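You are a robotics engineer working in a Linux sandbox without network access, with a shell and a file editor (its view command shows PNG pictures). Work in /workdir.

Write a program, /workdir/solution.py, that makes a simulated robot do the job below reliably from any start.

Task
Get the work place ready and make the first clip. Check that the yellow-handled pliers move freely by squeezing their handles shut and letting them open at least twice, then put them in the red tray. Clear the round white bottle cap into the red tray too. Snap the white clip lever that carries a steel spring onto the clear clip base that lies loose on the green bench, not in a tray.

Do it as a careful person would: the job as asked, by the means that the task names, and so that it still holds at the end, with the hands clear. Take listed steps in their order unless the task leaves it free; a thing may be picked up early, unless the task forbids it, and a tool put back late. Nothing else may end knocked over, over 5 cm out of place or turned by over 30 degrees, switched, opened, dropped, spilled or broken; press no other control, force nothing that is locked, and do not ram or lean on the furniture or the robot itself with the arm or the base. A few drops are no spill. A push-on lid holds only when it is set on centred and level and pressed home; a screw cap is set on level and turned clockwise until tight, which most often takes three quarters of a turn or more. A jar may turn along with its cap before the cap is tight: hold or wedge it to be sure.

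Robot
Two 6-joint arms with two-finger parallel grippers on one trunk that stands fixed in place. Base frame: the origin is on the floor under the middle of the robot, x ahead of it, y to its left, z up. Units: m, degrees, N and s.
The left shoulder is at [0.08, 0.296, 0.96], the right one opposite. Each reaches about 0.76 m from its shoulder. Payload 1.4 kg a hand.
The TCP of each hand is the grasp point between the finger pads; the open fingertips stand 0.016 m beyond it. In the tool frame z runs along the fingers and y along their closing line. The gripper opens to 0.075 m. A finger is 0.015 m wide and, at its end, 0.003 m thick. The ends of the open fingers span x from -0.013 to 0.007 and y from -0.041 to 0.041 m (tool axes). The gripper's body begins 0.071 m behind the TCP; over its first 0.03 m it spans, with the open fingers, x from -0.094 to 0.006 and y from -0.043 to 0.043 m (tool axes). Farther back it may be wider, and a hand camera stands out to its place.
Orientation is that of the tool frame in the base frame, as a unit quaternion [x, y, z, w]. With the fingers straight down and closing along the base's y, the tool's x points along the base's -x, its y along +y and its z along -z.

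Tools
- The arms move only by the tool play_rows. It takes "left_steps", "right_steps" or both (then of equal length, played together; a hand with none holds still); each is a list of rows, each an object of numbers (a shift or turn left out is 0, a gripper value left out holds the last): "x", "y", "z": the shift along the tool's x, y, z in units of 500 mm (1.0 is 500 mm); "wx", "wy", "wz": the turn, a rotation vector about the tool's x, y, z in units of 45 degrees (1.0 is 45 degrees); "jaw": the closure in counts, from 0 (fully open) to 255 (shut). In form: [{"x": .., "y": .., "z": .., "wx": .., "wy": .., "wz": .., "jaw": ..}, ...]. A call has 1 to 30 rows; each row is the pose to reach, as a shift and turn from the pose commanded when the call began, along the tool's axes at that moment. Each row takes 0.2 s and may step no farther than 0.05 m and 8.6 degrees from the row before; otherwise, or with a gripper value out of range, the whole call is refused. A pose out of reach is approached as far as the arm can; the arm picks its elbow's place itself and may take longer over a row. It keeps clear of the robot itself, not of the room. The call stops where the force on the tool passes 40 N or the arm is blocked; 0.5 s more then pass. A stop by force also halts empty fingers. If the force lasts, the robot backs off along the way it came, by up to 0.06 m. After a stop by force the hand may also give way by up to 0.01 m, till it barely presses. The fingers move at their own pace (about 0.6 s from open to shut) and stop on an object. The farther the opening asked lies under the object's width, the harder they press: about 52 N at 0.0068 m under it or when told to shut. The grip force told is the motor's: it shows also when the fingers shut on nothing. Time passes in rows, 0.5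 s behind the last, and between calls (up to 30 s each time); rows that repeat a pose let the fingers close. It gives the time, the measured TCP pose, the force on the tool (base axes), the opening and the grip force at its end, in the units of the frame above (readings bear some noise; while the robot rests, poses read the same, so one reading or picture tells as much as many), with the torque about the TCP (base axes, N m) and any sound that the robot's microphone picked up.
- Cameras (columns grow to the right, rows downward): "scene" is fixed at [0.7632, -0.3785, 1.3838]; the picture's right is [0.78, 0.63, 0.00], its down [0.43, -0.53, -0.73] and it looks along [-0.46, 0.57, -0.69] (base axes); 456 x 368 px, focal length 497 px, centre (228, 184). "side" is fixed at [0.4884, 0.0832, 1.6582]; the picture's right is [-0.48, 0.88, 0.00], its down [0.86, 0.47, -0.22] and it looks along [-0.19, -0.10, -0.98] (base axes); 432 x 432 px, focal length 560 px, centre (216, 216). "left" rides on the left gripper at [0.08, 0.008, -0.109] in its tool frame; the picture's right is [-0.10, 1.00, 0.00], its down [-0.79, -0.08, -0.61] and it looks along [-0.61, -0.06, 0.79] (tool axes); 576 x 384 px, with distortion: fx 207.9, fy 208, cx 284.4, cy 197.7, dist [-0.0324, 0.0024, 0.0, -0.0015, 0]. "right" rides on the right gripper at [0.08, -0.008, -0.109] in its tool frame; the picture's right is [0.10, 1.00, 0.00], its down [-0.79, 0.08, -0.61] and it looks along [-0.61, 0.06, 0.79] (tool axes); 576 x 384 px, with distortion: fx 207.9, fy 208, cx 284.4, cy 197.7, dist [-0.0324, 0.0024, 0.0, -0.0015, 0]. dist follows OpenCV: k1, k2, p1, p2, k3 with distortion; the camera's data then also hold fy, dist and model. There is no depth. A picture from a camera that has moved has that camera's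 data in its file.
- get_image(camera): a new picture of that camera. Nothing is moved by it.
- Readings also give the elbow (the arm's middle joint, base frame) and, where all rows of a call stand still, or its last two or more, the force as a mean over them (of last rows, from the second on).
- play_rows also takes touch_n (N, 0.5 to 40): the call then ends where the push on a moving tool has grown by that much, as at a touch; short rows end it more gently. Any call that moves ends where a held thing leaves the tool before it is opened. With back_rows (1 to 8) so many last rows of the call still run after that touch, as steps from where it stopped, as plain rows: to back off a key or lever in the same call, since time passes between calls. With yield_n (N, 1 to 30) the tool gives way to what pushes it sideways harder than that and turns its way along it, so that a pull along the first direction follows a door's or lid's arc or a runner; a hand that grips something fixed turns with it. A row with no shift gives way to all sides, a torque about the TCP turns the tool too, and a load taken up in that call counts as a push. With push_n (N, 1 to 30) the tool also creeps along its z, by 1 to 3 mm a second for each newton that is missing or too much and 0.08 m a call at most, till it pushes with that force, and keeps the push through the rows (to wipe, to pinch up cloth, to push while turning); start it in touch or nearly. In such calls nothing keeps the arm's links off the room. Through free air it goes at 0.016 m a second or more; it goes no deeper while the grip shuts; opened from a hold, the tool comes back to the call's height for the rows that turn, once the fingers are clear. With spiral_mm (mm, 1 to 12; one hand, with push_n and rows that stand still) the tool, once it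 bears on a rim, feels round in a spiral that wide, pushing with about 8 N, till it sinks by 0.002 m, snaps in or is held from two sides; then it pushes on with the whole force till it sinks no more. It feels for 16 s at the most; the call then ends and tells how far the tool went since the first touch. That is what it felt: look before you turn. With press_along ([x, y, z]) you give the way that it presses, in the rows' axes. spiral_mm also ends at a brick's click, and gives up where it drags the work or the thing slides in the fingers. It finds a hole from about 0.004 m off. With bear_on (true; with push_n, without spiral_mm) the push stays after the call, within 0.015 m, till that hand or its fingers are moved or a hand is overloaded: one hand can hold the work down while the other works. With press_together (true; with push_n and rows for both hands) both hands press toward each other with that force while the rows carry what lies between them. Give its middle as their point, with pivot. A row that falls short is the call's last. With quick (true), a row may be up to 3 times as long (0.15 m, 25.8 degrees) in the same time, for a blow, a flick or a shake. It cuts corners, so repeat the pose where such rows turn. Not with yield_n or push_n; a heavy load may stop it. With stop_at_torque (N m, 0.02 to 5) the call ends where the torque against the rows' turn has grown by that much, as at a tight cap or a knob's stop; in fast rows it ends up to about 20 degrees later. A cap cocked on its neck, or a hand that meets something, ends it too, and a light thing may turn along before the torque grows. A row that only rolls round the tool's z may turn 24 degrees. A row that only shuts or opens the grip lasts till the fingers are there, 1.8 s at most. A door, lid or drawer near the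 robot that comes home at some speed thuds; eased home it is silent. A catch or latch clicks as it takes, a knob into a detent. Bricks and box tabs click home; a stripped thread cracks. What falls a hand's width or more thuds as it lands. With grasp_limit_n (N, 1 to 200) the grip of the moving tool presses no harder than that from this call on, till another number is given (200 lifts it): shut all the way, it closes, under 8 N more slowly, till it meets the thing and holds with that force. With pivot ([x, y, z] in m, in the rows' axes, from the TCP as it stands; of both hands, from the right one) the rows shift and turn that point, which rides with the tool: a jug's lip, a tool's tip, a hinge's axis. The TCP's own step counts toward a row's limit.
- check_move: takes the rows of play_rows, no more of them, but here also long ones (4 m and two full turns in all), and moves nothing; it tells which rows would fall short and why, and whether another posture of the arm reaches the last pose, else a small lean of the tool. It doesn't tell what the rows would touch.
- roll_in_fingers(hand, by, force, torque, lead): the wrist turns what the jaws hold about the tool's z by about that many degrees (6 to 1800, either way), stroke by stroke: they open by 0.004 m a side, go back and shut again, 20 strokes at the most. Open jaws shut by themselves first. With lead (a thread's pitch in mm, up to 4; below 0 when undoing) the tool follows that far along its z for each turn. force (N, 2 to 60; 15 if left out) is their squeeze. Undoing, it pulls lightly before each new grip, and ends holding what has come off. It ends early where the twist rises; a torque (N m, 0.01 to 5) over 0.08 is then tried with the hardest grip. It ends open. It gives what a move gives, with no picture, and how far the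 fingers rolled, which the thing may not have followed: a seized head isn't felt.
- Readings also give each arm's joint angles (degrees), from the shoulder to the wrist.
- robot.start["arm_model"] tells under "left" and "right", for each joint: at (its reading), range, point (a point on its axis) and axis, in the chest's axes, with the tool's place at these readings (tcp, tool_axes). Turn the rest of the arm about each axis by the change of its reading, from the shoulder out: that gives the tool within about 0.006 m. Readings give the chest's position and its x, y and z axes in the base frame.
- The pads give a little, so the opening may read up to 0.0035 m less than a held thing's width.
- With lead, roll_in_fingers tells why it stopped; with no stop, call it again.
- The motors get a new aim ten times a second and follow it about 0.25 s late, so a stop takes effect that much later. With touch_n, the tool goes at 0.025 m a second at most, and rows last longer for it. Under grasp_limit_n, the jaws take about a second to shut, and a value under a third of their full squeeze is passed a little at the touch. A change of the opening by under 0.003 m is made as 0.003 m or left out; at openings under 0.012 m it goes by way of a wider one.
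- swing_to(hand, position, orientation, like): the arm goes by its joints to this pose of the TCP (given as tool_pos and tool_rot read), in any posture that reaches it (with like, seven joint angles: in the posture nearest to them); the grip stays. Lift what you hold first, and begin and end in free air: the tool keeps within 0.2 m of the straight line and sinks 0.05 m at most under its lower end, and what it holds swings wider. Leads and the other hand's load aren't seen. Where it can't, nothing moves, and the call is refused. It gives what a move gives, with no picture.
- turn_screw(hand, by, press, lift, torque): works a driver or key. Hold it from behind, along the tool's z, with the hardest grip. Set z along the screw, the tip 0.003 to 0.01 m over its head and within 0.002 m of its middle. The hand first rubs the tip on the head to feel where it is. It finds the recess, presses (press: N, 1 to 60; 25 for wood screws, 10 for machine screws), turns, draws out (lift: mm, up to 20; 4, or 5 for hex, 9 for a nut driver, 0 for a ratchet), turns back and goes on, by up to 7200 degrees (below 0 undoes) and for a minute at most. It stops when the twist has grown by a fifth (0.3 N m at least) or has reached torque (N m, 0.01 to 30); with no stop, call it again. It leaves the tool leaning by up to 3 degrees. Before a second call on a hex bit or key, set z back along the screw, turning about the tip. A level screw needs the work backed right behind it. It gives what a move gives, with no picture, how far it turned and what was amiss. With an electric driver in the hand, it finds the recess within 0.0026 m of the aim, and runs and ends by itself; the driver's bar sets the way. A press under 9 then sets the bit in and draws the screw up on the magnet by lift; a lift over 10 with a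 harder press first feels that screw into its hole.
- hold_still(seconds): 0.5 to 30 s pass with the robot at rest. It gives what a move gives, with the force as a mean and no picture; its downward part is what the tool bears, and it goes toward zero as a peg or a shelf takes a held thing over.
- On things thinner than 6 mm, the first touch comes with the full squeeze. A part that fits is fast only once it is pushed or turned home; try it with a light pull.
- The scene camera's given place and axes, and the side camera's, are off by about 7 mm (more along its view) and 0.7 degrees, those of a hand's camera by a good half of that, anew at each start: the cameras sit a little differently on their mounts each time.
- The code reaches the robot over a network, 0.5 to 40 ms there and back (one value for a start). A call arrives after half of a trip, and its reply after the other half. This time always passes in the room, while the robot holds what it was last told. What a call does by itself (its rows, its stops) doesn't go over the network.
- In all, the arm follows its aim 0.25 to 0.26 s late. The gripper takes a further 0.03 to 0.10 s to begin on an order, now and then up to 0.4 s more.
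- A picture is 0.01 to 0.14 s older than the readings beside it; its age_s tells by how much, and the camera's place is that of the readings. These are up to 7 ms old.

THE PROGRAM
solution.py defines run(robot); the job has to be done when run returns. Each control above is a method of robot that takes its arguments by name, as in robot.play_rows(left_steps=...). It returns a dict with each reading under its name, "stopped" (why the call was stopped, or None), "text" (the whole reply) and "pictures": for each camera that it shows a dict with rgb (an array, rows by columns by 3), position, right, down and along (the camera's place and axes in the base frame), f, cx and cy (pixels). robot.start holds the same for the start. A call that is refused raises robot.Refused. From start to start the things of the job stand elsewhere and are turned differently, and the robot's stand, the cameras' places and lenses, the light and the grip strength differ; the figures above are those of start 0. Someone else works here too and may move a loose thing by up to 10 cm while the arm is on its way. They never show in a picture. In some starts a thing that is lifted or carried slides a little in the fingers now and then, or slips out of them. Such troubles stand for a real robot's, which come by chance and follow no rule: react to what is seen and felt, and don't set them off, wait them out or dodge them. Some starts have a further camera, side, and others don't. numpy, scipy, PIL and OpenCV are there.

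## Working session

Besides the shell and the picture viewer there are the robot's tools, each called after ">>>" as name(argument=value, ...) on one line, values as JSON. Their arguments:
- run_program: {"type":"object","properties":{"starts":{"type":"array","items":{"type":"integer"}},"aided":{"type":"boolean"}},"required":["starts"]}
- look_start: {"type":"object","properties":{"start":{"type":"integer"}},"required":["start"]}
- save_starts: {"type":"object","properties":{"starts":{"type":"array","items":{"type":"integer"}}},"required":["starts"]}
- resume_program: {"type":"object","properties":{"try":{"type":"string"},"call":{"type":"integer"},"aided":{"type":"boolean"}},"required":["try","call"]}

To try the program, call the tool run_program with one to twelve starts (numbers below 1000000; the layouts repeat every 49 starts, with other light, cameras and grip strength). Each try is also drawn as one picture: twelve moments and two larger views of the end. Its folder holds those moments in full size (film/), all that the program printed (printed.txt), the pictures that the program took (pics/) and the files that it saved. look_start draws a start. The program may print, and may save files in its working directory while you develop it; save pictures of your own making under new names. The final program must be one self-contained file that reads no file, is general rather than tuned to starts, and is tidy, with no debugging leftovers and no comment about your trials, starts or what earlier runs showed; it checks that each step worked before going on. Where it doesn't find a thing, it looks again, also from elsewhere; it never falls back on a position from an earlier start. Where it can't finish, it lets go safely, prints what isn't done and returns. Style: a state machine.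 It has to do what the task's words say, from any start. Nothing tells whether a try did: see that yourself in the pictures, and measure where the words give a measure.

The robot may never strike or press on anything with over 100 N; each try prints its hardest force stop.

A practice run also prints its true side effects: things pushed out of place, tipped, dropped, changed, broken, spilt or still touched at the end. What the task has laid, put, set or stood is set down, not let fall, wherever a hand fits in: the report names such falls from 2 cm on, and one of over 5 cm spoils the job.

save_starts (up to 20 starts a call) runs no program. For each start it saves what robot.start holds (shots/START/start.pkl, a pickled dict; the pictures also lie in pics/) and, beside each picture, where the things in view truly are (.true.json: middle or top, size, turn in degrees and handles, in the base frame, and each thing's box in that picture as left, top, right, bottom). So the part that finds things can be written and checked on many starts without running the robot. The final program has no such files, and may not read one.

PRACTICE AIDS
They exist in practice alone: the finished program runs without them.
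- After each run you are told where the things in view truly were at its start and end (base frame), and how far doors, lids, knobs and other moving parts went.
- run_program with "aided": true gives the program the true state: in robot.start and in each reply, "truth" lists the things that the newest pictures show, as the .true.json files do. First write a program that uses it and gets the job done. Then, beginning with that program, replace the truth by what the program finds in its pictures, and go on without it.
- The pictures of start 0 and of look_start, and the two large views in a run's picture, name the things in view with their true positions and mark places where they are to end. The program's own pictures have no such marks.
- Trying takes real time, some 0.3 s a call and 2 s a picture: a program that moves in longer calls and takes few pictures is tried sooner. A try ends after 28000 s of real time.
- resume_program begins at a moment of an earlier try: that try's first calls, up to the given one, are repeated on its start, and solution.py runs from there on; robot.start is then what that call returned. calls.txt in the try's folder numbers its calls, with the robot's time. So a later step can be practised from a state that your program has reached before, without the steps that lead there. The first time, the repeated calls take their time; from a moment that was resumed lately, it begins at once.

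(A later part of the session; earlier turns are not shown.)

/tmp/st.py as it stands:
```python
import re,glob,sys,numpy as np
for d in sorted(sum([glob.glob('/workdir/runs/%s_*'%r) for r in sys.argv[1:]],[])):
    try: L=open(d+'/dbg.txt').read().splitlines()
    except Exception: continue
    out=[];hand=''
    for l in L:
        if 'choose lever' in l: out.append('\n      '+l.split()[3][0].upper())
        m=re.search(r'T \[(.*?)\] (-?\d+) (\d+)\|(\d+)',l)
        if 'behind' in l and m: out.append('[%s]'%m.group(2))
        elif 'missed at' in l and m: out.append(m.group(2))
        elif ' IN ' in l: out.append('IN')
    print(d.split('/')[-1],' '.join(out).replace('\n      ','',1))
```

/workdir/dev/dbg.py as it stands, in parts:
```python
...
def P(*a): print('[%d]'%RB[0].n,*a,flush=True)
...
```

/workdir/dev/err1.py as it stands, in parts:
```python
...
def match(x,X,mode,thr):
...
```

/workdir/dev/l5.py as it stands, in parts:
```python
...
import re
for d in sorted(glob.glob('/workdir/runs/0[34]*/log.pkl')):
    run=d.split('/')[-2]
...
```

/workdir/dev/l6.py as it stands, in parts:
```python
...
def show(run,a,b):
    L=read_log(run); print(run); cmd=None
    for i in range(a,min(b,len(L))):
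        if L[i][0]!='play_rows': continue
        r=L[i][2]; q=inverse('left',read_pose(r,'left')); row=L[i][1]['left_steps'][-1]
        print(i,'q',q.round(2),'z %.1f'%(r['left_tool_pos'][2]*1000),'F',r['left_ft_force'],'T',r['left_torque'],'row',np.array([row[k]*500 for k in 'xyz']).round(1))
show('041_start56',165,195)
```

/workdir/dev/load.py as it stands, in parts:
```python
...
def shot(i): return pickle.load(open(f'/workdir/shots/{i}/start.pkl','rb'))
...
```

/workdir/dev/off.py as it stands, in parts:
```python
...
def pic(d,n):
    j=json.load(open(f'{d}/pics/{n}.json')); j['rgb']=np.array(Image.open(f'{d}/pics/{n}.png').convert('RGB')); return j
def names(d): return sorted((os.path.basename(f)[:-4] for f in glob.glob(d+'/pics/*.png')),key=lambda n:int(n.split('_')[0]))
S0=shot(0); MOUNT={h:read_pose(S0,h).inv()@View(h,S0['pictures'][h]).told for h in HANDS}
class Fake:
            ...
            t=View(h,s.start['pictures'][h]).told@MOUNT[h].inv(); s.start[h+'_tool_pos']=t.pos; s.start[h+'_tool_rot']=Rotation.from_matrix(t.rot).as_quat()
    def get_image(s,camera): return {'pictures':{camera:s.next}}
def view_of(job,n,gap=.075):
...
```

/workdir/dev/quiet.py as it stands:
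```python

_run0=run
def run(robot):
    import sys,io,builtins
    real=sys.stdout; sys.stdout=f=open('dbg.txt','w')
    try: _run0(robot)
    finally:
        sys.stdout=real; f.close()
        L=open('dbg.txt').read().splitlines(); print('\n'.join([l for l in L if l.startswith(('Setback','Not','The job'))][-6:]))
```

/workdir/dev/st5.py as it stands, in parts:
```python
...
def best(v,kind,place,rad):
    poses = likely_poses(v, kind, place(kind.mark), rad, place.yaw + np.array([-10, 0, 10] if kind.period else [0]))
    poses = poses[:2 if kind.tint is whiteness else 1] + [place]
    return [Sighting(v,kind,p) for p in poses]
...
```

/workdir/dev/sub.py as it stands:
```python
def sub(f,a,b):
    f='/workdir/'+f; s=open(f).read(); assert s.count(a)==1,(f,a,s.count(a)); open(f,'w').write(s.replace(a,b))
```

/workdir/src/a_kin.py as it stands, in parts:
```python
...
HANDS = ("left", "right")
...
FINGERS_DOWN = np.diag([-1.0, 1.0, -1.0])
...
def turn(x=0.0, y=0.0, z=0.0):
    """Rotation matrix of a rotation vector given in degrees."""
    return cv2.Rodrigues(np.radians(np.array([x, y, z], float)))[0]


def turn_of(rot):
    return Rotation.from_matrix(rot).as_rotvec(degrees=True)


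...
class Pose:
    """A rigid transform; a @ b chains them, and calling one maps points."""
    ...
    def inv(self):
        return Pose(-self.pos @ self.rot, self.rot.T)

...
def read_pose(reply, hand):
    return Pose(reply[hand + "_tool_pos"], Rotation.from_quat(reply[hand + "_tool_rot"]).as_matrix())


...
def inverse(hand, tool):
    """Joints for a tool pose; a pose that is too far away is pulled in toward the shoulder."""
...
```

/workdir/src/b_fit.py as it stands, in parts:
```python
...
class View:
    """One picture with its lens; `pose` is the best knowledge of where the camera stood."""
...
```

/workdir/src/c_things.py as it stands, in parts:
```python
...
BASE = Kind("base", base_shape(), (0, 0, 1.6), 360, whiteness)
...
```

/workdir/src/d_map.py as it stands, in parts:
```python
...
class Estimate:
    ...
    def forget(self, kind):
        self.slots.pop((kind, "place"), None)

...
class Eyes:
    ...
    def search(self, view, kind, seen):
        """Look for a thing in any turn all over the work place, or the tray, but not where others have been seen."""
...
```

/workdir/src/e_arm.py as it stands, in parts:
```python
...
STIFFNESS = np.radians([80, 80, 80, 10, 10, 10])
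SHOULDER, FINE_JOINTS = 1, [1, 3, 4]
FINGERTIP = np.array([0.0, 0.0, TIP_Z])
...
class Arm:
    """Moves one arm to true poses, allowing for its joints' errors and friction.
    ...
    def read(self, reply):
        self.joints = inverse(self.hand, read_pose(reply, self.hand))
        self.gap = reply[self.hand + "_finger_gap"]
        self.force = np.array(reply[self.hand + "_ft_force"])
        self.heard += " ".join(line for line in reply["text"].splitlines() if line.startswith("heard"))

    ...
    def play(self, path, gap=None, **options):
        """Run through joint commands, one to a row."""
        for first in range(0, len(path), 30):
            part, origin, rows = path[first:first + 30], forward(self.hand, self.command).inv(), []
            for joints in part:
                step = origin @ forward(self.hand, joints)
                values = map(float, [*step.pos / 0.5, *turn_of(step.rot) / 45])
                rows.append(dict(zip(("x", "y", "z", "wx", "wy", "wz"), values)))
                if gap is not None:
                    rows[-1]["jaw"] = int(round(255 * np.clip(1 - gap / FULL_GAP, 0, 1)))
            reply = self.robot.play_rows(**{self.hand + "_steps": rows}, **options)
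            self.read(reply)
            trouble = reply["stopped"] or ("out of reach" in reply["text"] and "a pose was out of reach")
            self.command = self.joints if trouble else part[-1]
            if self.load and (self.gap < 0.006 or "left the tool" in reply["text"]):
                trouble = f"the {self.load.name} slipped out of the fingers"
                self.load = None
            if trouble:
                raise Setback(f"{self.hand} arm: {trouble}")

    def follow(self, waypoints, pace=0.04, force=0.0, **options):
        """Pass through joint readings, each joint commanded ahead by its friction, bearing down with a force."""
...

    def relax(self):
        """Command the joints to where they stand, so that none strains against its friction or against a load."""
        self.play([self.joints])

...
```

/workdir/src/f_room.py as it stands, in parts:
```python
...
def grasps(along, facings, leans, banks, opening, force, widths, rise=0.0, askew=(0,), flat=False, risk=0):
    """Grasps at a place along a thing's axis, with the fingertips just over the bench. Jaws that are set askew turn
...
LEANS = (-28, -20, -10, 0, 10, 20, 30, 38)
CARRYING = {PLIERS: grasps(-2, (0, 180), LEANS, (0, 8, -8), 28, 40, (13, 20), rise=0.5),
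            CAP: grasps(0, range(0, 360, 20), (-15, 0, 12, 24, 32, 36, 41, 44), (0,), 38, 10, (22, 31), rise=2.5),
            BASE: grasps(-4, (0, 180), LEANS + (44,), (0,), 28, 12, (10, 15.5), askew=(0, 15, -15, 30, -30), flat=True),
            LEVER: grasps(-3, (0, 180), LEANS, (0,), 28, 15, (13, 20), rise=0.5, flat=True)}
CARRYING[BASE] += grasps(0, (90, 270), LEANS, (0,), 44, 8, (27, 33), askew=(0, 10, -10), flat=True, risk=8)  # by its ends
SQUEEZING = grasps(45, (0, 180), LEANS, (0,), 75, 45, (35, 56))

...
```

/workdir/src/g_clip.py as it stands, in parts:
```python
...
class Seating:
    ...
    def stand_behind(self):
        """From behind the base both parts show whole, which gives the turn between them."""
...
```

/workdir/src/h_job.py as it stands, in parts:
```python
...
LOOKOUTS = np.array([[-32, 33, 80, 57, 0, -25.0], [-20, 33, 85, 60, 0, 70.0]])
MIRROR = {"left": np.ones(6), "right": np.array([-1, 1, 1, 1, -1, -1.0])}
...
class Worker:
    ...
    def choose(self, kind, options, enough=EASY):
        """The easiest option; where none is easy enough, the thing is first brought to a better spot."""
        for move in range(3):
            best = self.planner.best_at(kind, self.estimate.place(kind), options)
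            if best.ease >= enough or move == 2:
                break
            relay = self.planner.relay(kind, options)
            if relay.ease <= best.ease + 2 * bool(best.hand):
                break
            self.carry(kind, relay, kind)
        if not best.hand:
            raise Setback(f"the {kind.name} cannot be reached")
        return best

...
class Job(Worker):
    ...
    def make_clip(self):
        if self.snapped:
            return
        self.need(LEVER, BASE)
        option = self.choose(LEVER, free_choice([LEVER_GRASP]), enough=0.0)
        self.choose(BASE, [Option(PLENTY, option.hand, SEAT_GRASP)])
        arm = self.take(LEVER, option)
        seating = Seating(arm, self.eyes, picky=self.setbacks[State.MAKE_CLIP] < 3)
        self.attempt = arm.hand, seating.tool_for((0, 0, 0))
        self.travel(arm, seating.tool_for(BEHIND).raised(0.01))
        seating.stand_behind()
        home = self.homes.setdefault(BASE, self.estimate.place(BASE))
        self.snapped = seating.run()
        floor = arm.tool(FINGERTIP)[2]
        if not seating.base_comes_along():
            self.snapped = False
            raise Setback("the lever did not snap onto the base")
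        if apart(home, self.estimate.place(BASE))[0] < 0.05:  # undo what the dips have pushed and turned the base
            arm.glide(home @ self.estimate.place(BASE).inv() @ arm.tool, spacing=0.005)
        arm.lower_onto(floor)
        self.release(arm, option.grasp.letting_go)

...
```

```bash
cd /workdir; python /tmp/st.py 053; for s in 1019 1021; do echo == $s; grep -v -E "sinks|lined aim|  tilt|missed at|behind" runs/053_start$s/dbg.txt | cut -c1-190; done
```

```text
053_start1019 L [0] 0 [0] -1 [1] 1 [0] 1 [0] 0 [1] 1 [1] 1 [1] 0 [0] IN
053_start1021 L [0] 0 [0] IN
== 1019
[16] survey 12s ['tray [2. 0.] 0', 'pliers [1. 3.] -3', 'cap [1. 1.] 0', 'base [-0.  1.] 0', 'lever [1. 1.] 1']
[16] choose lever left ease 2.9 face 0 lean 23 bank 0
[16] relay 1.6s base left ease 11.2 face 180 lean -0 bank 0 goal [425.  50.] 60
[31]   lowered True -6.2 above, Fz 5.9
[43] reached base miss [-0.78  1.28 -1.37] q [-31.  47.  88.  40.  -1. -39.]
[46] took base gap 13.7 held [-2.84  0.   15.68]
[50]   lowered True -0.7 above, Fz 4.2
[53] set down base
[56] confirmed base [-7.  4.] 0 true z,tilt 753.0 0
[56] choose base left ease 12.0 face 0 lean 10 bank 0
[69]   lowered True -2.4 above, Fz 3.9
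[80] reached lever miss [-0.55 -0.19 -0.13] q [-31.  48.  84.  35.  24.  75.]
[83] took lever gap 14.0 held [ 7.37  0.   13.87]
[100]   felt at z 3.2
[322]   IN [-0.15  1.05  2.48]
[323]        in T [ 1. -0.  3.] 0 4|0 lever z 757.0 base z 753.0 tool [417.36  45.11 755.95] low 3.9 q [-40.3  45.4  87.7  39.4  -7.7 -82.7] F [-0.8  1.1  2. ]
[329]        wiggled T [ 1. -0.  1.] 0 4|1 lever z 756.0 base z 754.0 tool [416.96  45.59 756.07] low 4.0 q [-40.2  45.3  87.9  39.3  -7.7 -82.4] F [ 4.8 -3.7  0.8]
[330]     press 5 z 0.8 Fz 4.1 gap 14.0 
[331]        p5 T [ 1. -0.  1.] 0 4|1 lever z 756.0 base z 754.0 tool [415.42  45.9  754.32] low 2.2 q [-40.2  45.4  88.1  39.2  -8.  -82.5] F [-4.3  2.9  4.1]
[332]     press 9 z -0.9 Fz 8.6 gap 14.0 
[333]        p9 T [ 1. -0.  1.] 0 4|2 lever z 755.0 base z 753.0 tool [415.7   44.98 752.63] low 0.6 q [-40.3  45.6  88.3  38.7  -8.1 -82.4] F [ 0.1 -1.4  8.6]
[334]     press 13 z -2.3 Fz 11.5 gap 14.0 
[335]        p13 T [ 1. -0.  1.] 0 4|1 lever z 755.0 base z 753.0 tool [414.82  44.28 751.26] low -0.8 q [-40.4  45.7  88.4  38.4  -8.1 -82.3] F [-2.   1.6 11.5]
[336]     press 16 z -4.3 Fz 15.0 gap 14.0 heard: snap
[337]        p16 T [ 1. -0.  0.] 0 4|1 lever z 754.0 base z 753.0 tool [414.14  43.44 749.25] low -2.8 q [-40.4  45.9  88.6  38.   -8.3 -82.3] F [-1.6  1.9 15. ]
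[338]     press 1 z 0.2 Fz 3.1 gap 14.0 heard: snap
[339]        p1 T [-0. -1.  0.] 0 4|2 lever z 755.0 base z 754.0 tool [416.13  44.24 753.71] low 1.7 q [-40.4  45.4  88.3  38.6  -7.9 -82.4] F [-0.2  0.5  3.1]
[341] pull True [-0.19  0.04  0.  ] T [ 1. -0.  0.] 0 4|4 base z 760.0
[345]   lowered True -0.6 above, Fz 5.3
== 1021
[16] survey 12s ['tray [-5. -2.] 0', 'pliers [-7. -4.] -2', 'cap [-6. -0.] 0', 'base [-7. -1.] 0', 'lever [-8. -1.] 1']
[16] choose lever left ease 3.8 face 0 lean 23 bank 0
[16] relay 1.6s base left ease 10.0 face 180 lean 20 bank 0 goal [350. -50.] 30
[27]   lowered True -0.9 above, Fz 3.9
[31] reached base miss [ 1.34 -1.51 -1.19] q [-35.  52.  78.  26.  -5. -13.]
[34] took base gap 13.6 held [ 2.69  0.   16.97]
[39]   lowered True 1.4 above, Fz 4.6
[42] set down base
[45] confirmed base [-8. -1.] 0 true z,tilt 753.0 0
[45] choose base left ease 11.8 face 0 lean 10 bank 0
[57]   lowered True -2.0 above, Fz 7.1
[74] reached lever miss [-0.44 -0.65  0.02] q [-28.  40.  99.  30.  22.  72.]
[77] took lever gap 14.3 held [ 7.09  0.   14.17]
[96]   felt at z 5.7
[133]   IN [-0.54  0.96  2.26]
[134]        in T [-0.  0.  1.] 1 3|1 lever z 756.0 base z 754.0 tool [340.36 -54.31 755.78] low 3.6 q [-54.2  49.8  78.8  49.2  -9.9 -98.3] F [-1.9  2.4  2.3]
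[140]        wiggled T [1. 0. 1.] 1 3|2 lever z 756.0 base z 754.0 tool [339.58 -55.83 756.53] low 4.3 q [-54.4  50.2  78.   50.   -9.9 -98.2] F [ 5.3 -6.5 -0.9]
[141]     press 5 z 1.6 Fz 4.5 gap 14.3 
[142]        p5 T [1. 0. 1.] 1 3|2 lever z 756.0 base z 754.0 tool [338.98 -55.22 755.2 ] low 3.0 q [-54.3  50.3  78.1  50.  -10.1 -98.3] F [-2.5  4.7  4.5]
[143]     press 9 z 0.3 Fz 8.2 gap 14.3 
[144]        p9 T [1. 0. 1.] 1 3|1 lever z 755.0 base z 753.0 tool [338.68 -55.25 753.88] low 1.7 q [-54.3  50.3  78.4  49.5 -10.1 -98.2] F [-0.5  1.2  8.2]
[145]     press 13 z -0.9 Fz 11.3 gap 14.3 
[146]        p13 T [-0.  0.  1.] 1 3|0 lever z 755.0 base z 753.0 tool [338.51 -54.53 752.64] low 0.4 q [-54.2  50.4  78.5  49.5 -10.2 -98.2] F [-3.1  4.5 11.3]
[147]     press 16 z -1.8 Fz 14.4 gap 14.3 
[148]        p16 T [-0.  0.  1.] 1 4|1 lever z 755.0 base z 753.0 tool [338.3  -55.35 751.81] low -0.4 q [-54.3  50.6  78.4  49.3 -10.3 -98.3] F [ 1.  -0.8 14.4]
[149]     press 18 z -3.1 Fz 17.5 gap 14.3 heard: snap
[150]        p18 T [-0.  0.  0.] 1 6|2 lever z 754.0 base z 753.0 tool [337.19 -55.87 750.51] low -1.7 q [-54.4  50.6  78.8  49.  -10.5 -98.3] F [ 1.8 -1.4 17.5]
[151]     press 1 z 0.5 Fz 3.0 gap 14.3 heard: snap
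[152]        p1 T [-0.  0.  0.] 1 6|5 lever z 755.0 base z 754.0 tool [338.6  -55.84 754.07] low 1.9 q [-54.4  50.4  78.3  49.6 -10.1 -98.2] F [-2.6  2.3  3. ]
[154] pull True [-0.66 -0.57 -0.  ] T [1. 0. 0.] 1 6|6 base z 762.0
[158]   lowered True -0.8 above, Fz 6.0
The job is done.
```

```bash
cd /workdir && cat > /tmp/c.py <<'E'
exec(open('/workdir/dev/off.py').read())
for s,cs in ((1017,[347]),(1018,[290]),(1020,[297]),(1021,[420,562,698,1392]),(1022,[341]),(1023,[627]),(1024,[408]),(1025,[484]),(1026,[293]),(1027,[387]),(1028,[343])):
    d=f'runs/052_start{s}'; N=[n for n in names(d) if not n.startswith('000')]
    calls=[int(l.split()[0]) for l in open(d+'/calls.txt') if l.split()[-1]=='get_image']
    for c in cs:
        i=calls.index(c); h=N[i].split('_')[1]
        a,b=[View(h,pic(d,N[k])).told@MOUNT[h].inv() for k in (i-1,i)]
        print(s,c,(b(FINGERTIP)-a(FINGERTIP))*1000,turn_of(b.rot@a.rot.T).round(1),inverse(h,a).round(),(inverse(h,b)-inverse(h,a)).round(1))
for d,r in (('048_start112',range(274,292)),('051_start59',range(384,403))):
    f=open('runs/'+d+'/log.pkl','rb'); C=[]
    while True:
        try: n,k,x=pickle.load(f)
        except Exception: break
        x.pop('pictures',None); C.append((n,k,x))
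    for i in r:
        if C[i][0]=='play_rows': print(i,inverse('left',read_pose(C[i][2],'left')).round(1),C[i][2]['left_ft_force'])
E
python /tmp/c.py
```

```text
1017 347 [-2.3   1.01  1.65] [ 0.3  0.6 -0.3] [-38.  46.  86.  43. -11. -83.] [-0.  -0.1 -0.2  1.  -0.2 -0.3]
1018 290 [-0.41  0.55  5.85] [ 0.1 -0.3 -0.1] [-38.  47.  85.  44.  -9. -82.] [-0.1 -0.9  0.1  0.6  0.3 -0. ]
1020 297 [-1.94  0.17  2.1 ] [ 0.4  0.5 -0.2] [-44.  49.  81.  48.  -9. -84.] [-0.1  0.  -0.6  1.2 -0.1 -0.1]
1021 420 [ 6.45 -1.07  4.33] [2.4 3.4 0.6] [-38.  48.  83.  45. -10. -78.] [  0.5   5.  -10.5   9.6  -0.2   0.2]
1021 562 [2.5  0.83 3.24] [2.4 4.2 1.3] [-37.  47.  85.  43. -10. -78.] [ 0.5  4.6 -9.6  9.6 -0.5  0.8]
1021 698 [ 3.05 -2.05  3.98] [2.2 3.1 0.9] [-37.  46.  87.  41. -10. -76.] [ 0.1  3.9 -8.4  8.2 -0.   0.9]
1021 1392 [-4.73  1.79  4.5 ] [3.1 3.4 1.2] [-36.  47.  85.  36.  -7. -36.] [-0.4  2.8 -6.7  8.3  0.8  1.5]
1022 341 [-1.33  2.05  1.92] [0.3 0.3 0.3] [-31.  50.  81.  53.   8.  95.] [ 0.1 -0.3  0.   0.7  0.   0.2]
1023 627 [3.45 0.44 0.65] [0.4 1.1 0.4] [-39.  44.  91.  37.  -0. -13.] [ 0.5  1.4 -2.7  2.4 -0.4 -0.1]
1024 408 [-2.22  3.6   2.82] [0.6 0.6 0.3] [-26.  51.  79.  44.   6.  32.] [ 0.2 -0.3 -0.2  1.3  0.3  0.1]
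1025 484 [-2.25 -1.61  1.54] [-0.   0.2  0. ] [-34.  47.  85.  39.  -5. -44.] [-0.3 -0.2 -0.1  0.4 -0.1  0.3]
1026 293 [-2.89 -0.22  2.28] [ 0.   0.2 -0.2] [-31.  35. 108.  26.  -6. -26.] [-0.2 -0.6  0.4  0.4 -0.1  0. ]
1027 387 [ 3.81 -0.19  3.53] [-0.   0.7 -0.6] [-33.  47.  86.  37.  -4. -26.] [ 0.4  0.8 -2.4  2.2 -0.5 -0.9]
1028 343 [-4.12  3.74  2.76] [0.3 0.4 0. ] [-42.  48.  82.  48.  -8. -81.] [ 0.  -1.   1.1  0.3 -0.  -0. ]
275 [-33.1  49.6  80.6  48.5 -10.6 -87.3] [-1.6, 1.1, 2.3]
276 [-33.1  50.   80.3  48.8 -10.5 -87.3] [-4.2, 1.9, 1.9]
277 [-33.   49.9  80.3  48.9 -10.5 -87.4] [-1.8, 0.4, 1.9]
278 [-33.3  49.8  80.5  48.6 -10.6 -87.2] [-5.9, 4.2, 2.4]
279 [-33.   49.9  80.4  48.7 -10.6 -87.4] [3.6, -3.3, -1.0]
280 [-33.2  50.   80.2  48.9 -10.6 -87.4] [-6.4, 3.7, 2.8]
281 [-33.   49.9  80.4  48.7 -10.6 -87.4] [1.9, -1.5, 1.1]
282 [-33.1  50.1  80.2  48.8 -10.6 -87.3] [0.3, -1.6, 4.5]
283 [-33.1  50.1  80.5  48.5 -10.8 -87.3] [1.5, -0.5, 7.6]
284 [-33.2  50.2  80.7  48.2 -10.8 -87.2] [2.6, -1.4, 12.7]
285 [-33.2  50.5  80.3  48.5 -10.8 -87.2] [-1.1, 1.4, 16.5]
286 [-33.2  50.9  80.   48.7 -10.9 -87.4] [-2.1, 0.5, 17.1]
287 [-33.3  51.4  79.4  49.2 -10.9 -87.3] [-1.8, 2.0, 20.5]
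288 [-33.3  51.7  78.9  49.8 -11.  -87.3] [-1.8, 1.6, 24.5]
289 [-33.3  51.5  78.1  50.7 -10.7 -87.2] [-7.2, 4.4, 4.1]
290 [-33.4  51.4  76.9  52.5 -10.7 -87.1] [1.6, 0.1, -2.8]
385 [-43.6  44.1  90.6  47.3  11.2  82.4] [-1.3, 0.7, -0.2]
386 [-43.6  44.5  90.6  46.9  11.3  82.4] [0.0, -0.7, 5.4]
387 [-43.5  44.7  90.3  47.2  11.2  82.4] [-0.3, 0.6, 3.3]
388 [-43.8  44.6  90.3  47.2  11.4  82.9] [1.2, 0.3, 2.1]
389 [-43.5  44.8  90.2  47.2  11.2  82.5] [-4.8, 4.7, 3.6]
390 [-43.7  45.1  89.5  48.   11.2  82.6] [-3.4, 3.7, 3.4]
391 [-43.5  44.8  89.9  47.5  11.3  82.6] [4.1, -4.2, 0.4]
392 [-43.7  44.8  90.   47.5  11.3  82.7] [2.3, -2.1, 0.9]
393 [-43.5  45.   89.8  47.6  11.3  82.5] [-0.1, -0.1, 4.5]
394 [-43.5  45.3  89.4  48.1  11.3  82.5] [-4.2, 3.8, 9.3]
395 [-43.6  45.4  89.3  48.1  11.5  82.7] [1.1, -1.2, 12.9]
396 [-43.7  45.6  89.2  48.3  11.6  82.8] [0.6, -0.3, 16.4]
397 [-43.7  45.7  89.1  48.3  11.6  82.7] [0.7, 0.0, 19.4]
398 [-43.7  46.3  88.6  48.7  11.8  82.9] [-0.3, 0.8, 19.6]
399 [-43.8  46.6  88.5  49.   12.1  83.1] [-0.7, 1.7, 25.8]
400 [-43.8  46.4  88.3  49.2  11.8  83.2] [0.8, -0.1, 1.0]
401 [-43.7  45.9  87.8  50.5  11.7  83.1] [-0.4, 0.0, -1.5]
```

```bash
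cd /workdir && cat > /tmp/e.py <<'E'
exec(open('/workdir/dev/load.py').read())
import re
print('start tilt from fingers-down:',[np.round([np.linalg.norm(turn_of(read_pose(shot(i),h).rot@FINGERS_DOWN.T)) for h in HANDS],1).tolist() for i in range(0,49,3)])
for d in sorted(sum([glob.glob('/workdir/runs/%s_*'%r) for r in ('048','049','051','053')],[])):
    f=open(d+'/log.pkl','rb'); cmd={}; rows=[]; L=open(d+'/dbg.txt').read(); first=int(re.search(r'\[(\d+)\] behind',L).group(1)); i=-1; last={}; stops=0
    while True:
        try: n,k,r=pickle.load(f)
        except Exception: break
        i+=1
        if n=='start':
            for h in HANDS: cmd[h]=read_pose(r,h); last[h]=inverse(h,cmd[h])
            tilt=turn_of(cmd['left'].rot@FINGERS_DOWN.T)
        if n=='play_rows' and 'refused' not in r:
            h='left' if 'left_steps' in k else 'right'; row=k[h+'_steps'][-1]
            cmd[h]=cmd[h]@Pose(np.array([row['x'],row['y'],row['z']])*.5,turn(*(45*np.array([row['wx'],row['wy'],row['wz']]))))
            if r.get('stopped'): cmd[h]=read_pose(r,h); stops+=h=='left'
            q=inverse(h,read_pose(r,h))
            if i>first-3 and h=='left' and abs(r[h+'_ft_force'][2])<4.5: rows.append(np.r_[q-inverse(h,cmd[h]),q-last[h]])
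            last[h]=q
    R=np.array(rows); up=[np.median(R[R[:,6+j]>.08,j]) for j in range(6)]; dn=[np.median(R[R[:,6+j]<-.08,j]) for j in range(6)]
    print(d[-12:],'off',(np.array(up)+dn)/2,'half band',(np.array(dn)-up)/2,'tilt0',tilt.round(1),'dips',L.count('missed at'),stops)
E
python /tmp/e.py 2>/dev/null
```

```text
start tilt from fingers-down: [[0.5, 0.5], [0.4, 0.5], [0.8, 0.7], [1.0, 0.5], [1.0, 0.3], [0.7, 0.4], [0.4, 0.6], [0.5, 0.3], [0.5, 0.4], [0.5, 1.2], [0.3, 0.4], [0.6, 1.2], [0.5, 0.5], [1.4, 0.7], [0.5, 0.3], [0.7, 0.5], [0.6, 0.5]]
048_start101 off [ 0.13 -0.26 -0.06 -0.09 -0.12 -0.11] half band [ 0.02  0.69 -0.04  0.19  0.05 -0.02] tilt0 [ 0.1 -0.5 -0.1] dips 0 0
048_start109 off [ 0.12 -0.06  0.25 -0.15  0.03 -0.11] half band [0.08 0.81 0.13 0.19 0.13 0.03] tilt0 [-0.6  0.1 -0.2] dips 39 0
048_start112 off [-0.03 -0.19 -0.18  0.1  -0.    0.09] half band [ 0.01  0.61 -0.09 -0.05  0.14 -0.03] tilt0 [ 0.2 -0.3 -0.1] dips 1 0
048_start115 off [ 0.13 -0.1   0.13  0.14  0.11 -0.18] half band [0.04 0.85 0.13 0.16 0.15 0.05] tilt0 [-0.3 -0.7 -0.2] dips 10 0
048_start116 off [ 0.06  0.12 -0.14  0.06 -0.05 -0.12] half band [0.03 0.71 0.08 0.2  0.16 0.02] tilt0 [-0.5  0.1  0.1] dips 12 0
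048_start120 off [-0.   -0.04 -0.03  0.25 -0.06  0.16] half band [0.12 0.81 0.16 0.35 0.22 0.03] tilt0 [ 0.2 -0.5 -0.2] dips 11 0
048_start122 off [-0.02 -0.32  0.01 -0.07 -0.   -0.12] half band [0.07 0.77 0.19 0.15 0.12 0.06] tilt0 [ 0.2 -0.3  0.1] dips 2 0
048_start127 off [-0.13 -0.28 -0.02  0.1  -0.07  0.2 ] half band [ 0.01  0.6  -0.05 -0.01  0.19  0.03] tilt0 [-0.5  0.1 -0.2] dips 2 0
048_start128 off [-0.11 -0.23  0.06 -0.01  0.1   0.2 ] half band [0.03 0.64 0.03 0.04 0.2  0.02] tilt0 [ 0.3 -0.2  0.1] dips 0 0
048_start130 off [-0.12 -0.3  -0.2   0.17  0.12  0.01] half band [ 0.08  0.59  0.08 -0.    0.06  0.03] tilt0 [-0.5  0.1  0. ] dips 0 0
048_start131 off [ 0.04  0.06 -0.13  0.04  0.01 -0.  ] half band [0.17 0.57 0.1  0.11 0.13 0.13] tilt0 [-0.3  0.1 -0.3] dips 2 0
048_start134 off [-0.15  0.05 -0.08  0.05  0.06  0.05] half band [ 0.07  0.71 -0.01 -0.    0.1   0.05] tilt0 [ 0.3 -0.1  0.1] dips 13 0
049_start109 off [ 0.14  0.02  0.02 -0.04 -0.04 -0.02] half band [0.04 0.81 0.14 0.16 0.13 0.13] tilt0 [-0.6  0.1 -0.2] dips 45 0
049_start115 off [ 0.08  0.05  0.02  0.09 -0.05 -0.02] half band [0.14 0.76 0.09 0.14 0.13 0.12] tilt0 [-0.3 -0.7 -0.2] dips 8 0
049_start116 off [ 0.05 -0.11  0.02  0.04  0.1  -0.15] half band [0.13 0.61 0.04 0.01 0.12 0.07] tilt0 [-0.5  0.1  0.1] dips 0 0
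049_start120 off [ 0.04  0.09 -0.05  0.08 -0.04  0.12] half band [0.07 0.77 0.04 0.12 0.11 0.06] tilt0 [ 0.2 -0.5 -0.2] dips 24 0
049_start134 off [ 0.03 -0.11  0.13  0.06 -0.07  0.06] half band [ 0.09  0.6  -0.01 -0.    0.18  0.04] tilt0 [ 0.3 -0.1  0.1] dips 4 0
/049_start51 off [-0.02 -0.15 -0.23  0.12  0.01  0.07] half band [-0.01  0.96  0.03  0.06  0.01  0.1 ] tilt0 [ 0.3 -0.3  0.1] dips 0 0
/049_start52 off [ 0.15  0.03  0.05  0.02 -0.   -0.15] half band [0.03 0.81 0.06 0.11 0.23 0.05] tilt0 [-0.5  0.   0. ] dips 12 0
/049_start59 off [-0.03  0.18 -0.38  0.32 -0.03  0.1 ] half band [ 0.03  0.74  0.06  0.04  0.17 -0.01] tilt0 [ 0.   0.7 -0.3] dips 2 0
051_start109 off [ 0.05 -0.05  0.    0.03  0.   -0.07] half band [0.06 0.88 0.03 0.08 0.12 0.01] tilt0 [-0.6  0.1 -0.2] dips 12 0
051_start115 off [ 0.02 -0.16 -0.09  0.11  0.15  0.08] half band [0.11 0.85 0.04 0.1  0.1  0.14] tilt0 [-0.3 -0.7 -0.2] dips 4 0
051_start120 off [-0.09  0.19 -0.06  0.1  -0.08  0.05] half band [-0.    0.67  0.01  0.03  0.1   0.08] tilt0 [ 0.2 -0.5 -0.2] dips 10 0
051_start134 off [-0.06 -0.15  0.09  0.02 -0.   -0.12] half band [-0.01  0.77  0.02  0.03  0.09  0.12] tilt0 [ 0.3 -0.1  0.1] dips 2 0
/051_start52 off [ 0.11 -0.1  -0.05  0.12 -0.05 -0.1 ] half band [-0.    0.89  0.03 -0.04  0.05  0.23] tilt0 [-0.5  0.   0. ] dips 2 0
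/051_start59 off [ 0.01  0.16 -0.14  0.04  0.02  0.04] half band [ 0.05  0.72  0.03 -0.    0.13 -0.  ] tilt0 [ 0.   0.7 -0.3] dips 14 0
53_start1019 off [ 0.04 -0.12  0.1  -0.03  0.1   0.1 ] half band [0.03 0.81 0.   0.   0.12 0.05] tilt0 [-0.8 -0.1 -0.2] dips 8 0
53_start1021 off [ 0.07 -0.15 -0.09  0.1  -0.03  0.1 ] half band [0.11 0.83 0.07 0.04 0.13 0.03] tilt0 [-0.7 -0.3 -0.2] dips 1 0
```

```bash
cd /workdir && cat > /tmp/f.py <<'E'
exec(open('/workdir/dev/off.py').read())
for s in (1021,1023,1027,1024):
    d=f'runs/052_start{s}'; N=[n for n in names(d) if not n.startswith('000')]
    calls=[int(l.split()[0]) for l in open(d+'/calls.txt') if l.split()[-1]=='get_image']
    for c,n in zip(calls,N):
        h=n.split('_')[1]
        if h not in HANDS: continue
        j=json.load(open(f'{d}/pics/{n}.json')); j['rgb']=np.zeros((2,2,3)); q=inverse(h,View(h,j).told@MOUNT[h].inv())
        k=np.argmin(np.abs(q-LOOKOUTS*MIRROR[h]).max(1)); e=q-LOOKOUTS[k]*MIRROR[h]
        if np.abs(e).max()<4 and (h=='left' or s==1021 and c<400): print(s,c,h,k,e.round(1))
        elif s==1021 and h=='left' and c<320: print('      ',c,q.round(0))
E
python /tmp/f.py; python - <<'E'
import pickle,glob,re,collections
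c=collections.Counter()
for d in sorted(glob.glob('/workdir/runs/048_*')+glob.glob('/workdir/runs/04[01]_*')):
    try: f=open(d+'/log.pkl','rb')
    except Exception: continue
    while True:
        try: n,k,r=pickle.load(f)
        except Exception: break
        if n=='play_rows':
            for l in r.get('text','').splitlines():
                if not re.match(r'(left|right)_|time|chest',l): c[re.sub(r'-?\d+\.?\d*','#',l)[:170]]+=1
for k,v in c.most_common(25): print(v,k)
E
```

```text
1021 7 left 0 [-0.3 -0.   0.7 -0.6  0.3 -0. ]
1021 9 left 1 [-0.4  0.5 -0.5  0.5 -0.1  0.3]
1021 14 right 0 [-0.3 -0.8  1.3 -0.5  0.2  0.3]
1021 16 right 1 [ 0.1  0.4  0.2  0.1 -0.2 -0.1]
       20 [-40.  33.  88.  52.   8.  65.]
       22 [-41.  37.  93.  42.   9.  66.]
       24 [-41.  40.  96.  37.   9.  66.]
       29 [-41.  41.  97.  34.   9.  66.]
       33 [-41.  41.  97.  34.   9.  66.]
       46 [-41.  31.  87.  56.  10.  66.]
1021 72 left 0 [-0.9 -0.1  0.3 -0.1  0.3  1. ]
1021 120 left 0 [-0.7  0.3  0.4  0.  -0.1  0.8]
1021 122 left 1 [-0.6  0.6 -1.1  0.6  0.2  0.8]
1021 127 right 0 [ 0.1  0.4 -0.6  0.5  0.1 -0.1]
       173 [-36.  45.  68.  43.  -4. -12.]
       175 [-35.  48.  75.  34.  -5. -12.]
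       177 [-35.  50.  77.  29.  -5. -12.]
       186 [-35.  52.  76.  29.  -5. -12.]
       199 [-35.  53.  76.  29.  -4. -12.]
       231 [-38.  45.  62.  72.  19.  98.]
       233 [-28.  33.  88.  49.  21.  73.]
       235 [-28.  37.  94.  39.  22.  73.]
       237 [-28.  39.  96.  34.  22.  73.]
       247 [-28.  42.  96.  32.  21.  72.]
       260 [-28.  41.  97.  32.  21.  72.]
       279 [-41.  49.  79.  46. -10. -80.]
       281 [-38.  48.  81.  45. -10. -83.]
       283 [-38.  48.  81.  47. -11. -83.]
       285 [-38.  48.  81.  46. -11. -83.]
       287 [-38.  48.  81.  46. -11. -83.]
       289 [-38.  48.  81.  45. -11. -83.]
       294 [-38.  49.  81.  45. -11. -83.]
       296 [-38.  49.  81.  46. -11. -83.]
       298 [-38.  49.  81.  46. -11. -83.]
       300 [-38.  49.  81.  46. -11. -83.]
       302 [-38.  49.  81.  46. -11. -83.]
       304 [-38.  49.  81.  46. -11. -83.]
       306 [-38.  49.  81.  46. -10. -83.]
       308 [-38.  49.  81.  46. -10. -83.]
       313 [-38.  50.  79.  47. -10. -83.]
       317 [-40.  48.  81.  45. -10. -80.]
       319 [-40.  48.  79.  46. -10. -76.]
1021 1125 left 0 [-0.4  0.3 -0.5  0.4  0.3  0.5]
1023 7 left 0 [-0.3 -0.2  0.1  0.1 -0.   0.1]
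1023 9 left 1 [-0.3  0.1 -0.1  0.2  0.2  0.2]
1023 79 left 0 [ 0.1 -0.5  1.5 -0.4  0.1 -0.1]
1027 7 left 0 [-0.5 -0.1  0.6 -0.5  0.1  0.1]
1027 9 left 1 [-0.5  0.6 -0.3  0.2  0.4  0.6]
1027 140 left 0 [-0.5 -0.   0.2 -0.4  0.4 -0.1]
1027 142 left 1 [-0.2  0.4 -0.4  0.1 -0.2  0.1]
1024 7 left 0 [-0.4 -0.7  1.  -0.6  0.4  0.3]
1024 9 left 1 [-0.4  0.5  0.6  0.  -0.1  0.2]
1024 120 left 0 [-0.3 -0.6  0.6 -0.9 -0.2  0.2]
7182 left joints allow a turn about the tool's z of: [#, #]
2987 right joints allow a turn about the tool's z of: [#, #]
97 heard: click, thud
22 heard: snap
9 stopped in row # (left hand): the held thing left the tool; the commanded pose is now the measured one
8 stopped in row # (right hand): the held thing left the tool; the commanded pose is now the measured one
2 heard: pop
2 heard: click
1 heard: thud, thud
1 heard: thud
```

```bash
cd /workdir && cat > /tmp/ed.py <<'E'
exec(open('/workdir/dev/sub.py').read())
sub('src/e_arm.py','''    def relax(self):''','''    def sway(self):
        """Swing the joints a little both ways in free air, to learn where the robot's own command truly stands."""
        centre, readings = self.joints, []
        for side in (1, -1):
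            self.follow([centre + side * SWAY], pace=0.01)
            readings.append(self.joints)
        self.command = self.command + np.mean(readings, 0) - centre

    def relax(self):''')
sub('src/e_arm.py','''SHOULDER, FINE_JOINTS''','''SWAY = np.array([1.0, 1, -1, 1, 1, 1])
SHOULDER, FINE_JOINTS''')
sub('src/h_job.py','''        seating.stand_behind()
        home''','''        arm.sway()
        seating.stand_behind()
        home''')
sub('src/h_job.py','''        if not best.hand:
            raise''','''        if not best.hand:
            self.estimate.forget(kind)
            raise''')
sub('src/f_room.py','''CARRYING[BASE] += grasps(0, (90, 270), LEANS, (0,), 44, 8, (27, 33), askew=(0, 10, -10), flat=True, risk=8)  # by its ends
''','''# Beside a wall, the hand may only fit with its fingers at the base's two ends.
CARRYING[BASE] += grasps(0, (90, 270), LEANS, (0,), 44, 8, (27, 33), askew=(0, 10, -10), flat=True, risk=8)
''')
E
python /tmp/ed.py; cat > dev/swaydbg.py <<'E'
WALL=1500
_sw=Arm.sway
def _s2(a):
    f=a.follow; last=[]
    def g(*x,**k): f(*x,**k); last[:]=[a.command]
    a.follow=g; _sw(a); del a.follow; P('  sway offset',a.command-last[0])
Arm.sway=_s2
E
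sh dev/mk.sh dev/dbg.py dev/swaydbg.py dev/quiet.py && python -c "import solution"
```

```text
(no output)
```

>>> run_program(starts=[1019,1021], aided=true)

```text
start 1019: the program crashed; ended at 422 s after 390 calls; force stops 0; side effects: lever is still touched; picture: runs/054_start1019/film.png
truly, at the start (base frame, m): pliers handle middle [0.431, -0.028, 0.755], turned to -0.0 degrees (shut 0.0, open 18.0); long-nose pliers middle [0.446, -0.049, 0.755], turned 50.0 degrees; reject tray top [0.581, -0.219, 0.754], turned -173.0 degrees; white bottle cap middle [0.551, 0.042, 0.755], turned 91.0 degrees; clear clip base middle [0.434, 0.116, 0.753], turned -70.0 degrees; sprung white clip lever middle [0.486, 0.09, 0.754], turned -135.0 degrees; press lever middle [0.347, 0.461, 0.911], turned to -0.0 degrees (shut 0.0, open 42.0); spring press middle [0.352, 0.465, 0.789], turned 135.0 degrees; red reject tray middle [0.581, -0.219, 0.764], turned -173.0 degrees; small blue basket middle [0.619, 0.301, 0.801], turned 151.0 degrees; clip thumb lever middle [0.672, 0.003, 0.758], turned to -0.0 degrees (shut 0.0, open 8.0)
truly, at the end (base frame, m): pliers handle middle [0.598, -0.202, 0.773], turned to -0.0 degrees (shut 0.0, open 18.0); long-nose pliers middle [0.59, -0.226, 0.769], turned -7.0 degrees; reject tray top [0.584, -0.222, 0.754], turned -170.0 degrees; white bottle cap middle [0.565, -0.237, 0.759], turned 169.0 degrees; clear clip base middle [0.427, 0.047, 0.753], turned 57.0 degrees; steel clip spring middle [0.421, 0.04, 0.761], turned 57.0 degrees; sprung white clip lever middle [0.424, 0.044, 0.762], turned 57.0 degrees; clip thumb lever middle [0.672, 0.003, 0.758], turned to -0.0 degrees (shut 0.0, open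 8.0); clip thumb lever middle [0.709, 0.036, 0.758], turned to -0.0 degrees (shut 0.0, open 8.0); clip thumb lever middle [0.706, -0.031, 0.758], turned to -0.0 degrees (shut 0.0, open 8.0); yellow parts tray middle [0.723, -0.012, 0.759], turned 135.0 degrees; red reject tray middle [0.584, -0.222, 0.764], turned -170.0 degrees; clip thumb lever middle [0.741, 0.004, 0.758], turned to -0.0 degrees (shut 0.0, open 8.0); small blue basket middle [0.619, 0.301, 0.801], turned 151.0 degrees; clip thumb lever middle [0.736, -0.062, 0.758], turned to -0.0 degrees (shut 0.0, open 8.0); clip thumb lever middle [0.771, -0.025, 0.758], turned to -0.0 degrees (shut 0.0, open 8.0)
truly, parts that move: pliers handle turns from 0 (shut) to 18 (open) degrees: -0 at the start, -0 to 18.5 on the way, -0 at the end; press lever turns from 0 (shut) to 42 (open) degrees: -0 at the start, -0 to -0 on the way, -0 at the end; clip thumb lever turns from 0 (shut) to 8 (open) degrees: -0 at the start, -0 to -0 on the way, -0 at the end; clip thumb lever turns from 0 (shut) to 8 (open) degrees: -0 at the start, -0 to -0 on the way, -0 at the end; clip thumb lever turns from 0 (shut) to 8 (open) degrees: -0 at the start, -0 to -0 on the way, -0 at the end; clip thumb lever turns from 0 (shut) to 8 (open) degrees: -0 at the start, -0 to -0 on the way, -0 at the end; clip thumb lever turns from 0 (shut) to 8 (open) degrees: -0 at the start, -0 to -0 on the way, -0 at the end; clip thumb lever turns from 0 (shut) to 8 (open) degrees: -0 at the start, -0 to -0 on the way, -0 at the end
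Setback in putting the cap in the tray: no cap at the expected place
Traceback (most recent call last):
  File "solution.py", line 1807, in run
    try: _run0(robot)
         ~~~~~^^^^^^^
  File "solution.py", line 1785, in run
    job.run()
    ~~~~~~~^^
  File "solution.py", line 1633, in run
    action()
    ~~~~~~^^
  File "solution.py", line 1691, in make_clip
    self.snapped = seating.run()
                   ~~~~~~~~~~~^^
  File "solution.py", line 1381, in run
    if self.dips_in():
       ~~~~~~~~~~~~^^
  File "solution.py", line 1739, in new
    t=_time.process_time(); r=old(self,*a,**k); after(self,r,_time.process_time()-t,*a,**k); return r
                              ~~~^^^^^^^^^^^^^
  File "solution.py", line 1343, in dips_in
    self.line_up(self.odds.aim(), HOVER, 0.33 * MM)
    ~~~~~~~~~~~~^^^^^^^^^^^^^^^^^^^^^^^^^^^^^^^^^^^
  File "solution.py", line 1739, in new
    t=_time.process_time(); r=old(self,*a,**k); after(self,r,_time.process_time()-t,*a,**k); return r
                              ~~~^^^^^^^^^^^^^
  File "solution.py", line 1304, in line_up
    self.see_base_end()
    ~~~~~~~~~~~~~~~~~^^
  File "solution.py", line 1277, in see_base_end
    shift = self.base_end_from(place)
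  File "solution.py", line 1773, in _b
    s.last=r=_bf(s,p); return r
             ~~~^^^^^
  File "solution.py", line 1271, in base_end_from
    match = Match(self.eyes.view(self.arm.hand), BASE.parts(place), margin=10)
                  ~~~~~~~~~~~~~~^^^^^^^^^^^^^^^
  File "solution.py", line 748, in view
    view = View(name, self.robot.get_image(camera=name)["pictures"][name])
                      ~~~~~~~~~~~~~~~~~~~~^^^^^^^^^^^^^
  File "solution.py", line 1721, in f
    if time.time()-s.t0>globals().get('WALL',2100): raise RuntimeError('wall limit')
                                                    ^^^^^^^^^^^^^^^^^^^^^^^^^^^^^^^^
RuntimeError: wall limit

start 1021: the program crashed; ended at 396 s after 421 calls; force stops 0; side effects: lever is still touched; picture: runs/054_start1021/film.png
truly, at the start (base frame, m): pliers handle middle [0.402, 0.031, 0.755], turned to -0.0 degrees (shut 0.0, open 18.0); long-nose pliers middle [0.395, 0.056, 0.755], turned -152.0 degrees; reject tray top [0.47, -0.134, 0.754], turned 48.0 degrees; white bottle cap middle [0.564, -0.056, 0.755], turned -160.0 degrees; clear clip base middle [0.481, 0.01, 0.753], turned -48.0 degrees; red reject tray middle [0.47, -0.134, 0.764], turned 48.0 degrees; sprung white clip lever middle [0.451, 0.126, 0.754], turned -135.0 degrees; press lever middle [0.312, 0.496, 0.911], turned to -0.0 degrees (shut 0.0, open 42.0); small blue basket middle [0.583, 0.336, 0.801], turned 151.0 degrees; spring press middle [0.316, 0.5, 0.789], turned 135.0 degrees; clip thumb lever middle [0.637, 0.038, 0.758], turned to -0.0 degrees (shut 0.0, open 8.0); clip thumb lever middle [0.671, 0.004, 0.758], turned to -0.0 degrees (shut 0.0, open 8.0); clip thumb lever middle [0.673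, 0.072, 0.758], turned to -0.0 degrees (shut 0.0, open 8.0); clip thumb lever middle [0.701, -0.026, 0.758], turned to -0.0 degrees (shut 0.0, open 8.0)
truly, at the end (base frame, m): pliers handle middle [0.46, -0.152, 0.773], turned to -0.0 degrees (shut 0.0, open 18.0); long-nose pliers middle [0.442, -0.134, 0.773], turned -119.0 degrees; reject tray top [0.47, -0.134, 0.754], turned 48.0 degrees; white bottle cap middle [0.494, -0.13, 0.759], turned 140.0 degrees; clear clip base middle [0.429, 0.054, 0.753], turned 52.0 degrees; steel clip spring middle [0.425, 0.047, 0.762], turned 52.0 degrees; sprung white clip lever middle [0.428, 0.052, 0.763], turned 52.0 degrees; red reject tray middle [0.47, -0.134, 0.764], turned 48.0 degrees; clip thumb lever middle [0.637, 0.038, 0.758], turned to -0.0 degrees (shut 0.0, open 8.0); clip thumb lever middle [0.671, 0.004, 0.758], turned to -0.0 degrees (shut 0.0, open 8.0); clip thumb lever middle [0.673, 0.072, 0.758], turned to -0.0 degrees (shut 0.0, open 8.0); yellow parts tray middle [0.688, 0.023, 0.759], turned 135.0 degrees; clip thumb lever middle [0.705, 0.04, 0.758], turned to -0.0 degrees (shut 0.0, open 8.0); clip thumb lever middle [0.701, -0.026, 0.758], turned to -0.0 degrees (shut 0.0, open 8.0); clip thumb lever middle [0.735, 0.01, 0.758], turned to -0.0 degrees (shut 0.0, open 8.0); small blue basket middle [0.583, 0.336, 0.801], turned 151.0 degrees
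truly, parts that move: pliers handle turns from 0 (shut) to 18 (open) degrees: -0 at the start, -0 to 18.5 on the way, -0 at the end; press lever turns from 0 (shut) to 42 (open) degrees: -0 at the start, -0 to -0 on the way, -0 at the end; clip thumb lever turns from 0 (shut) to 8 (open) degrees: -0 at the start, -0 to -0 on the way, -0 at the end; clip thumb lever turns from 0 (shut) to 8 (open) degrees: -0 at the start, -0 to -0 on the way, -0 at the end; clip thumb lever turns from 0 (shut) to 8 (open) degrees: -0 at the start, -0 to -0 on the way, -0 at the end; clip thumb lever turns from 0 (shut) to 8 (open) degrees: -0 at the start, -0 to -0 on the way, -0 at the end; clip thumb lever turns from 0 (shut) to 8 (open) degrees: -0 at the start, -0 to -0 on the way, -0 at the end; clip thumb lever turns from 0 (shut) to 8 (open) degrees: -0 at the start, -0 to -0 on the way, -0 at the end

Traceback (most recent call last):
  File "solution.py", line 1807, in run
    try: _run0(robot)
         ~~~~~^^^^^^^
  File "solution.py", line 1785, in run
    job.run()
    ~~~~~~~^^
  File "solution.py", line 1633, in run
    action()
    ~~~~~~^^
  File "solution.py", line 1691, in make_clip
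    self.snapped = seating.run()
                   ~~~~~~~~~~~^^
  File "solution.py", line 1381, in run
    if self.dips_in():
       ~~~~~~~~~~~~^^
  File "solution.py", line 1739, in new
    t=_time.process_time(); r=old(self,*a,**k); after(self,r,_time.process_time()-t,*a,**k); return r
                              ~~~^^^^^^^^^^^^^
  File "solution.py", line 1343, in dips_in
    self.line_up(self.odds.aim(), HOVER, 0.33 * MM)
    ~~~~~~~~~~~~^^^^^^^^^^^^^^^^^^^^^^^^^^^^^^^^^^^
  File "solution.py", line 1739, in new
    t=_time.process_time(); r=old(self,*a,**k); after(self,r,_time.process_time()-t,*a,**k); return r
                              ~~~^^^^^^^^^^^^^
  File "solution.py", line 1304, in line_up
    self.see_base_end()
    ~~~~~~~~~~~~~~~~~^^
  File "solution.py", line 1277, in see_base_end
    shift = self.base_end_from(place)
  File "solution.py", line 1773, in _b
    s.last=r=_bf(s,p); return r
             ~~~^^^^^
  File "solution.py", line 1271, in base_end_from
    match = Match(self.eyes.view(self.arm.hand), BASE.parts(place), margin=10)
                  ~~~~~~~~~~~~~~^^^^^^^^^^^^^^^
  File "solution.py", line 748, in view
    view = View(name, self.robot.get_image(camera=name)["pictures"][name])
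                      ~~~~~~~~~~~~~~~~~~~~^^^^^^^^^^^^^
  File "solution.py", line 1721, in f
    if time.time()-s.t0>globals().get('WALL',2100): raise RuntimeError('wall limit')
                                                    ^^^^^^^^^^^^^^^^^^^^^^^^^^^^^^^^
RuntimeError: wall limit
```

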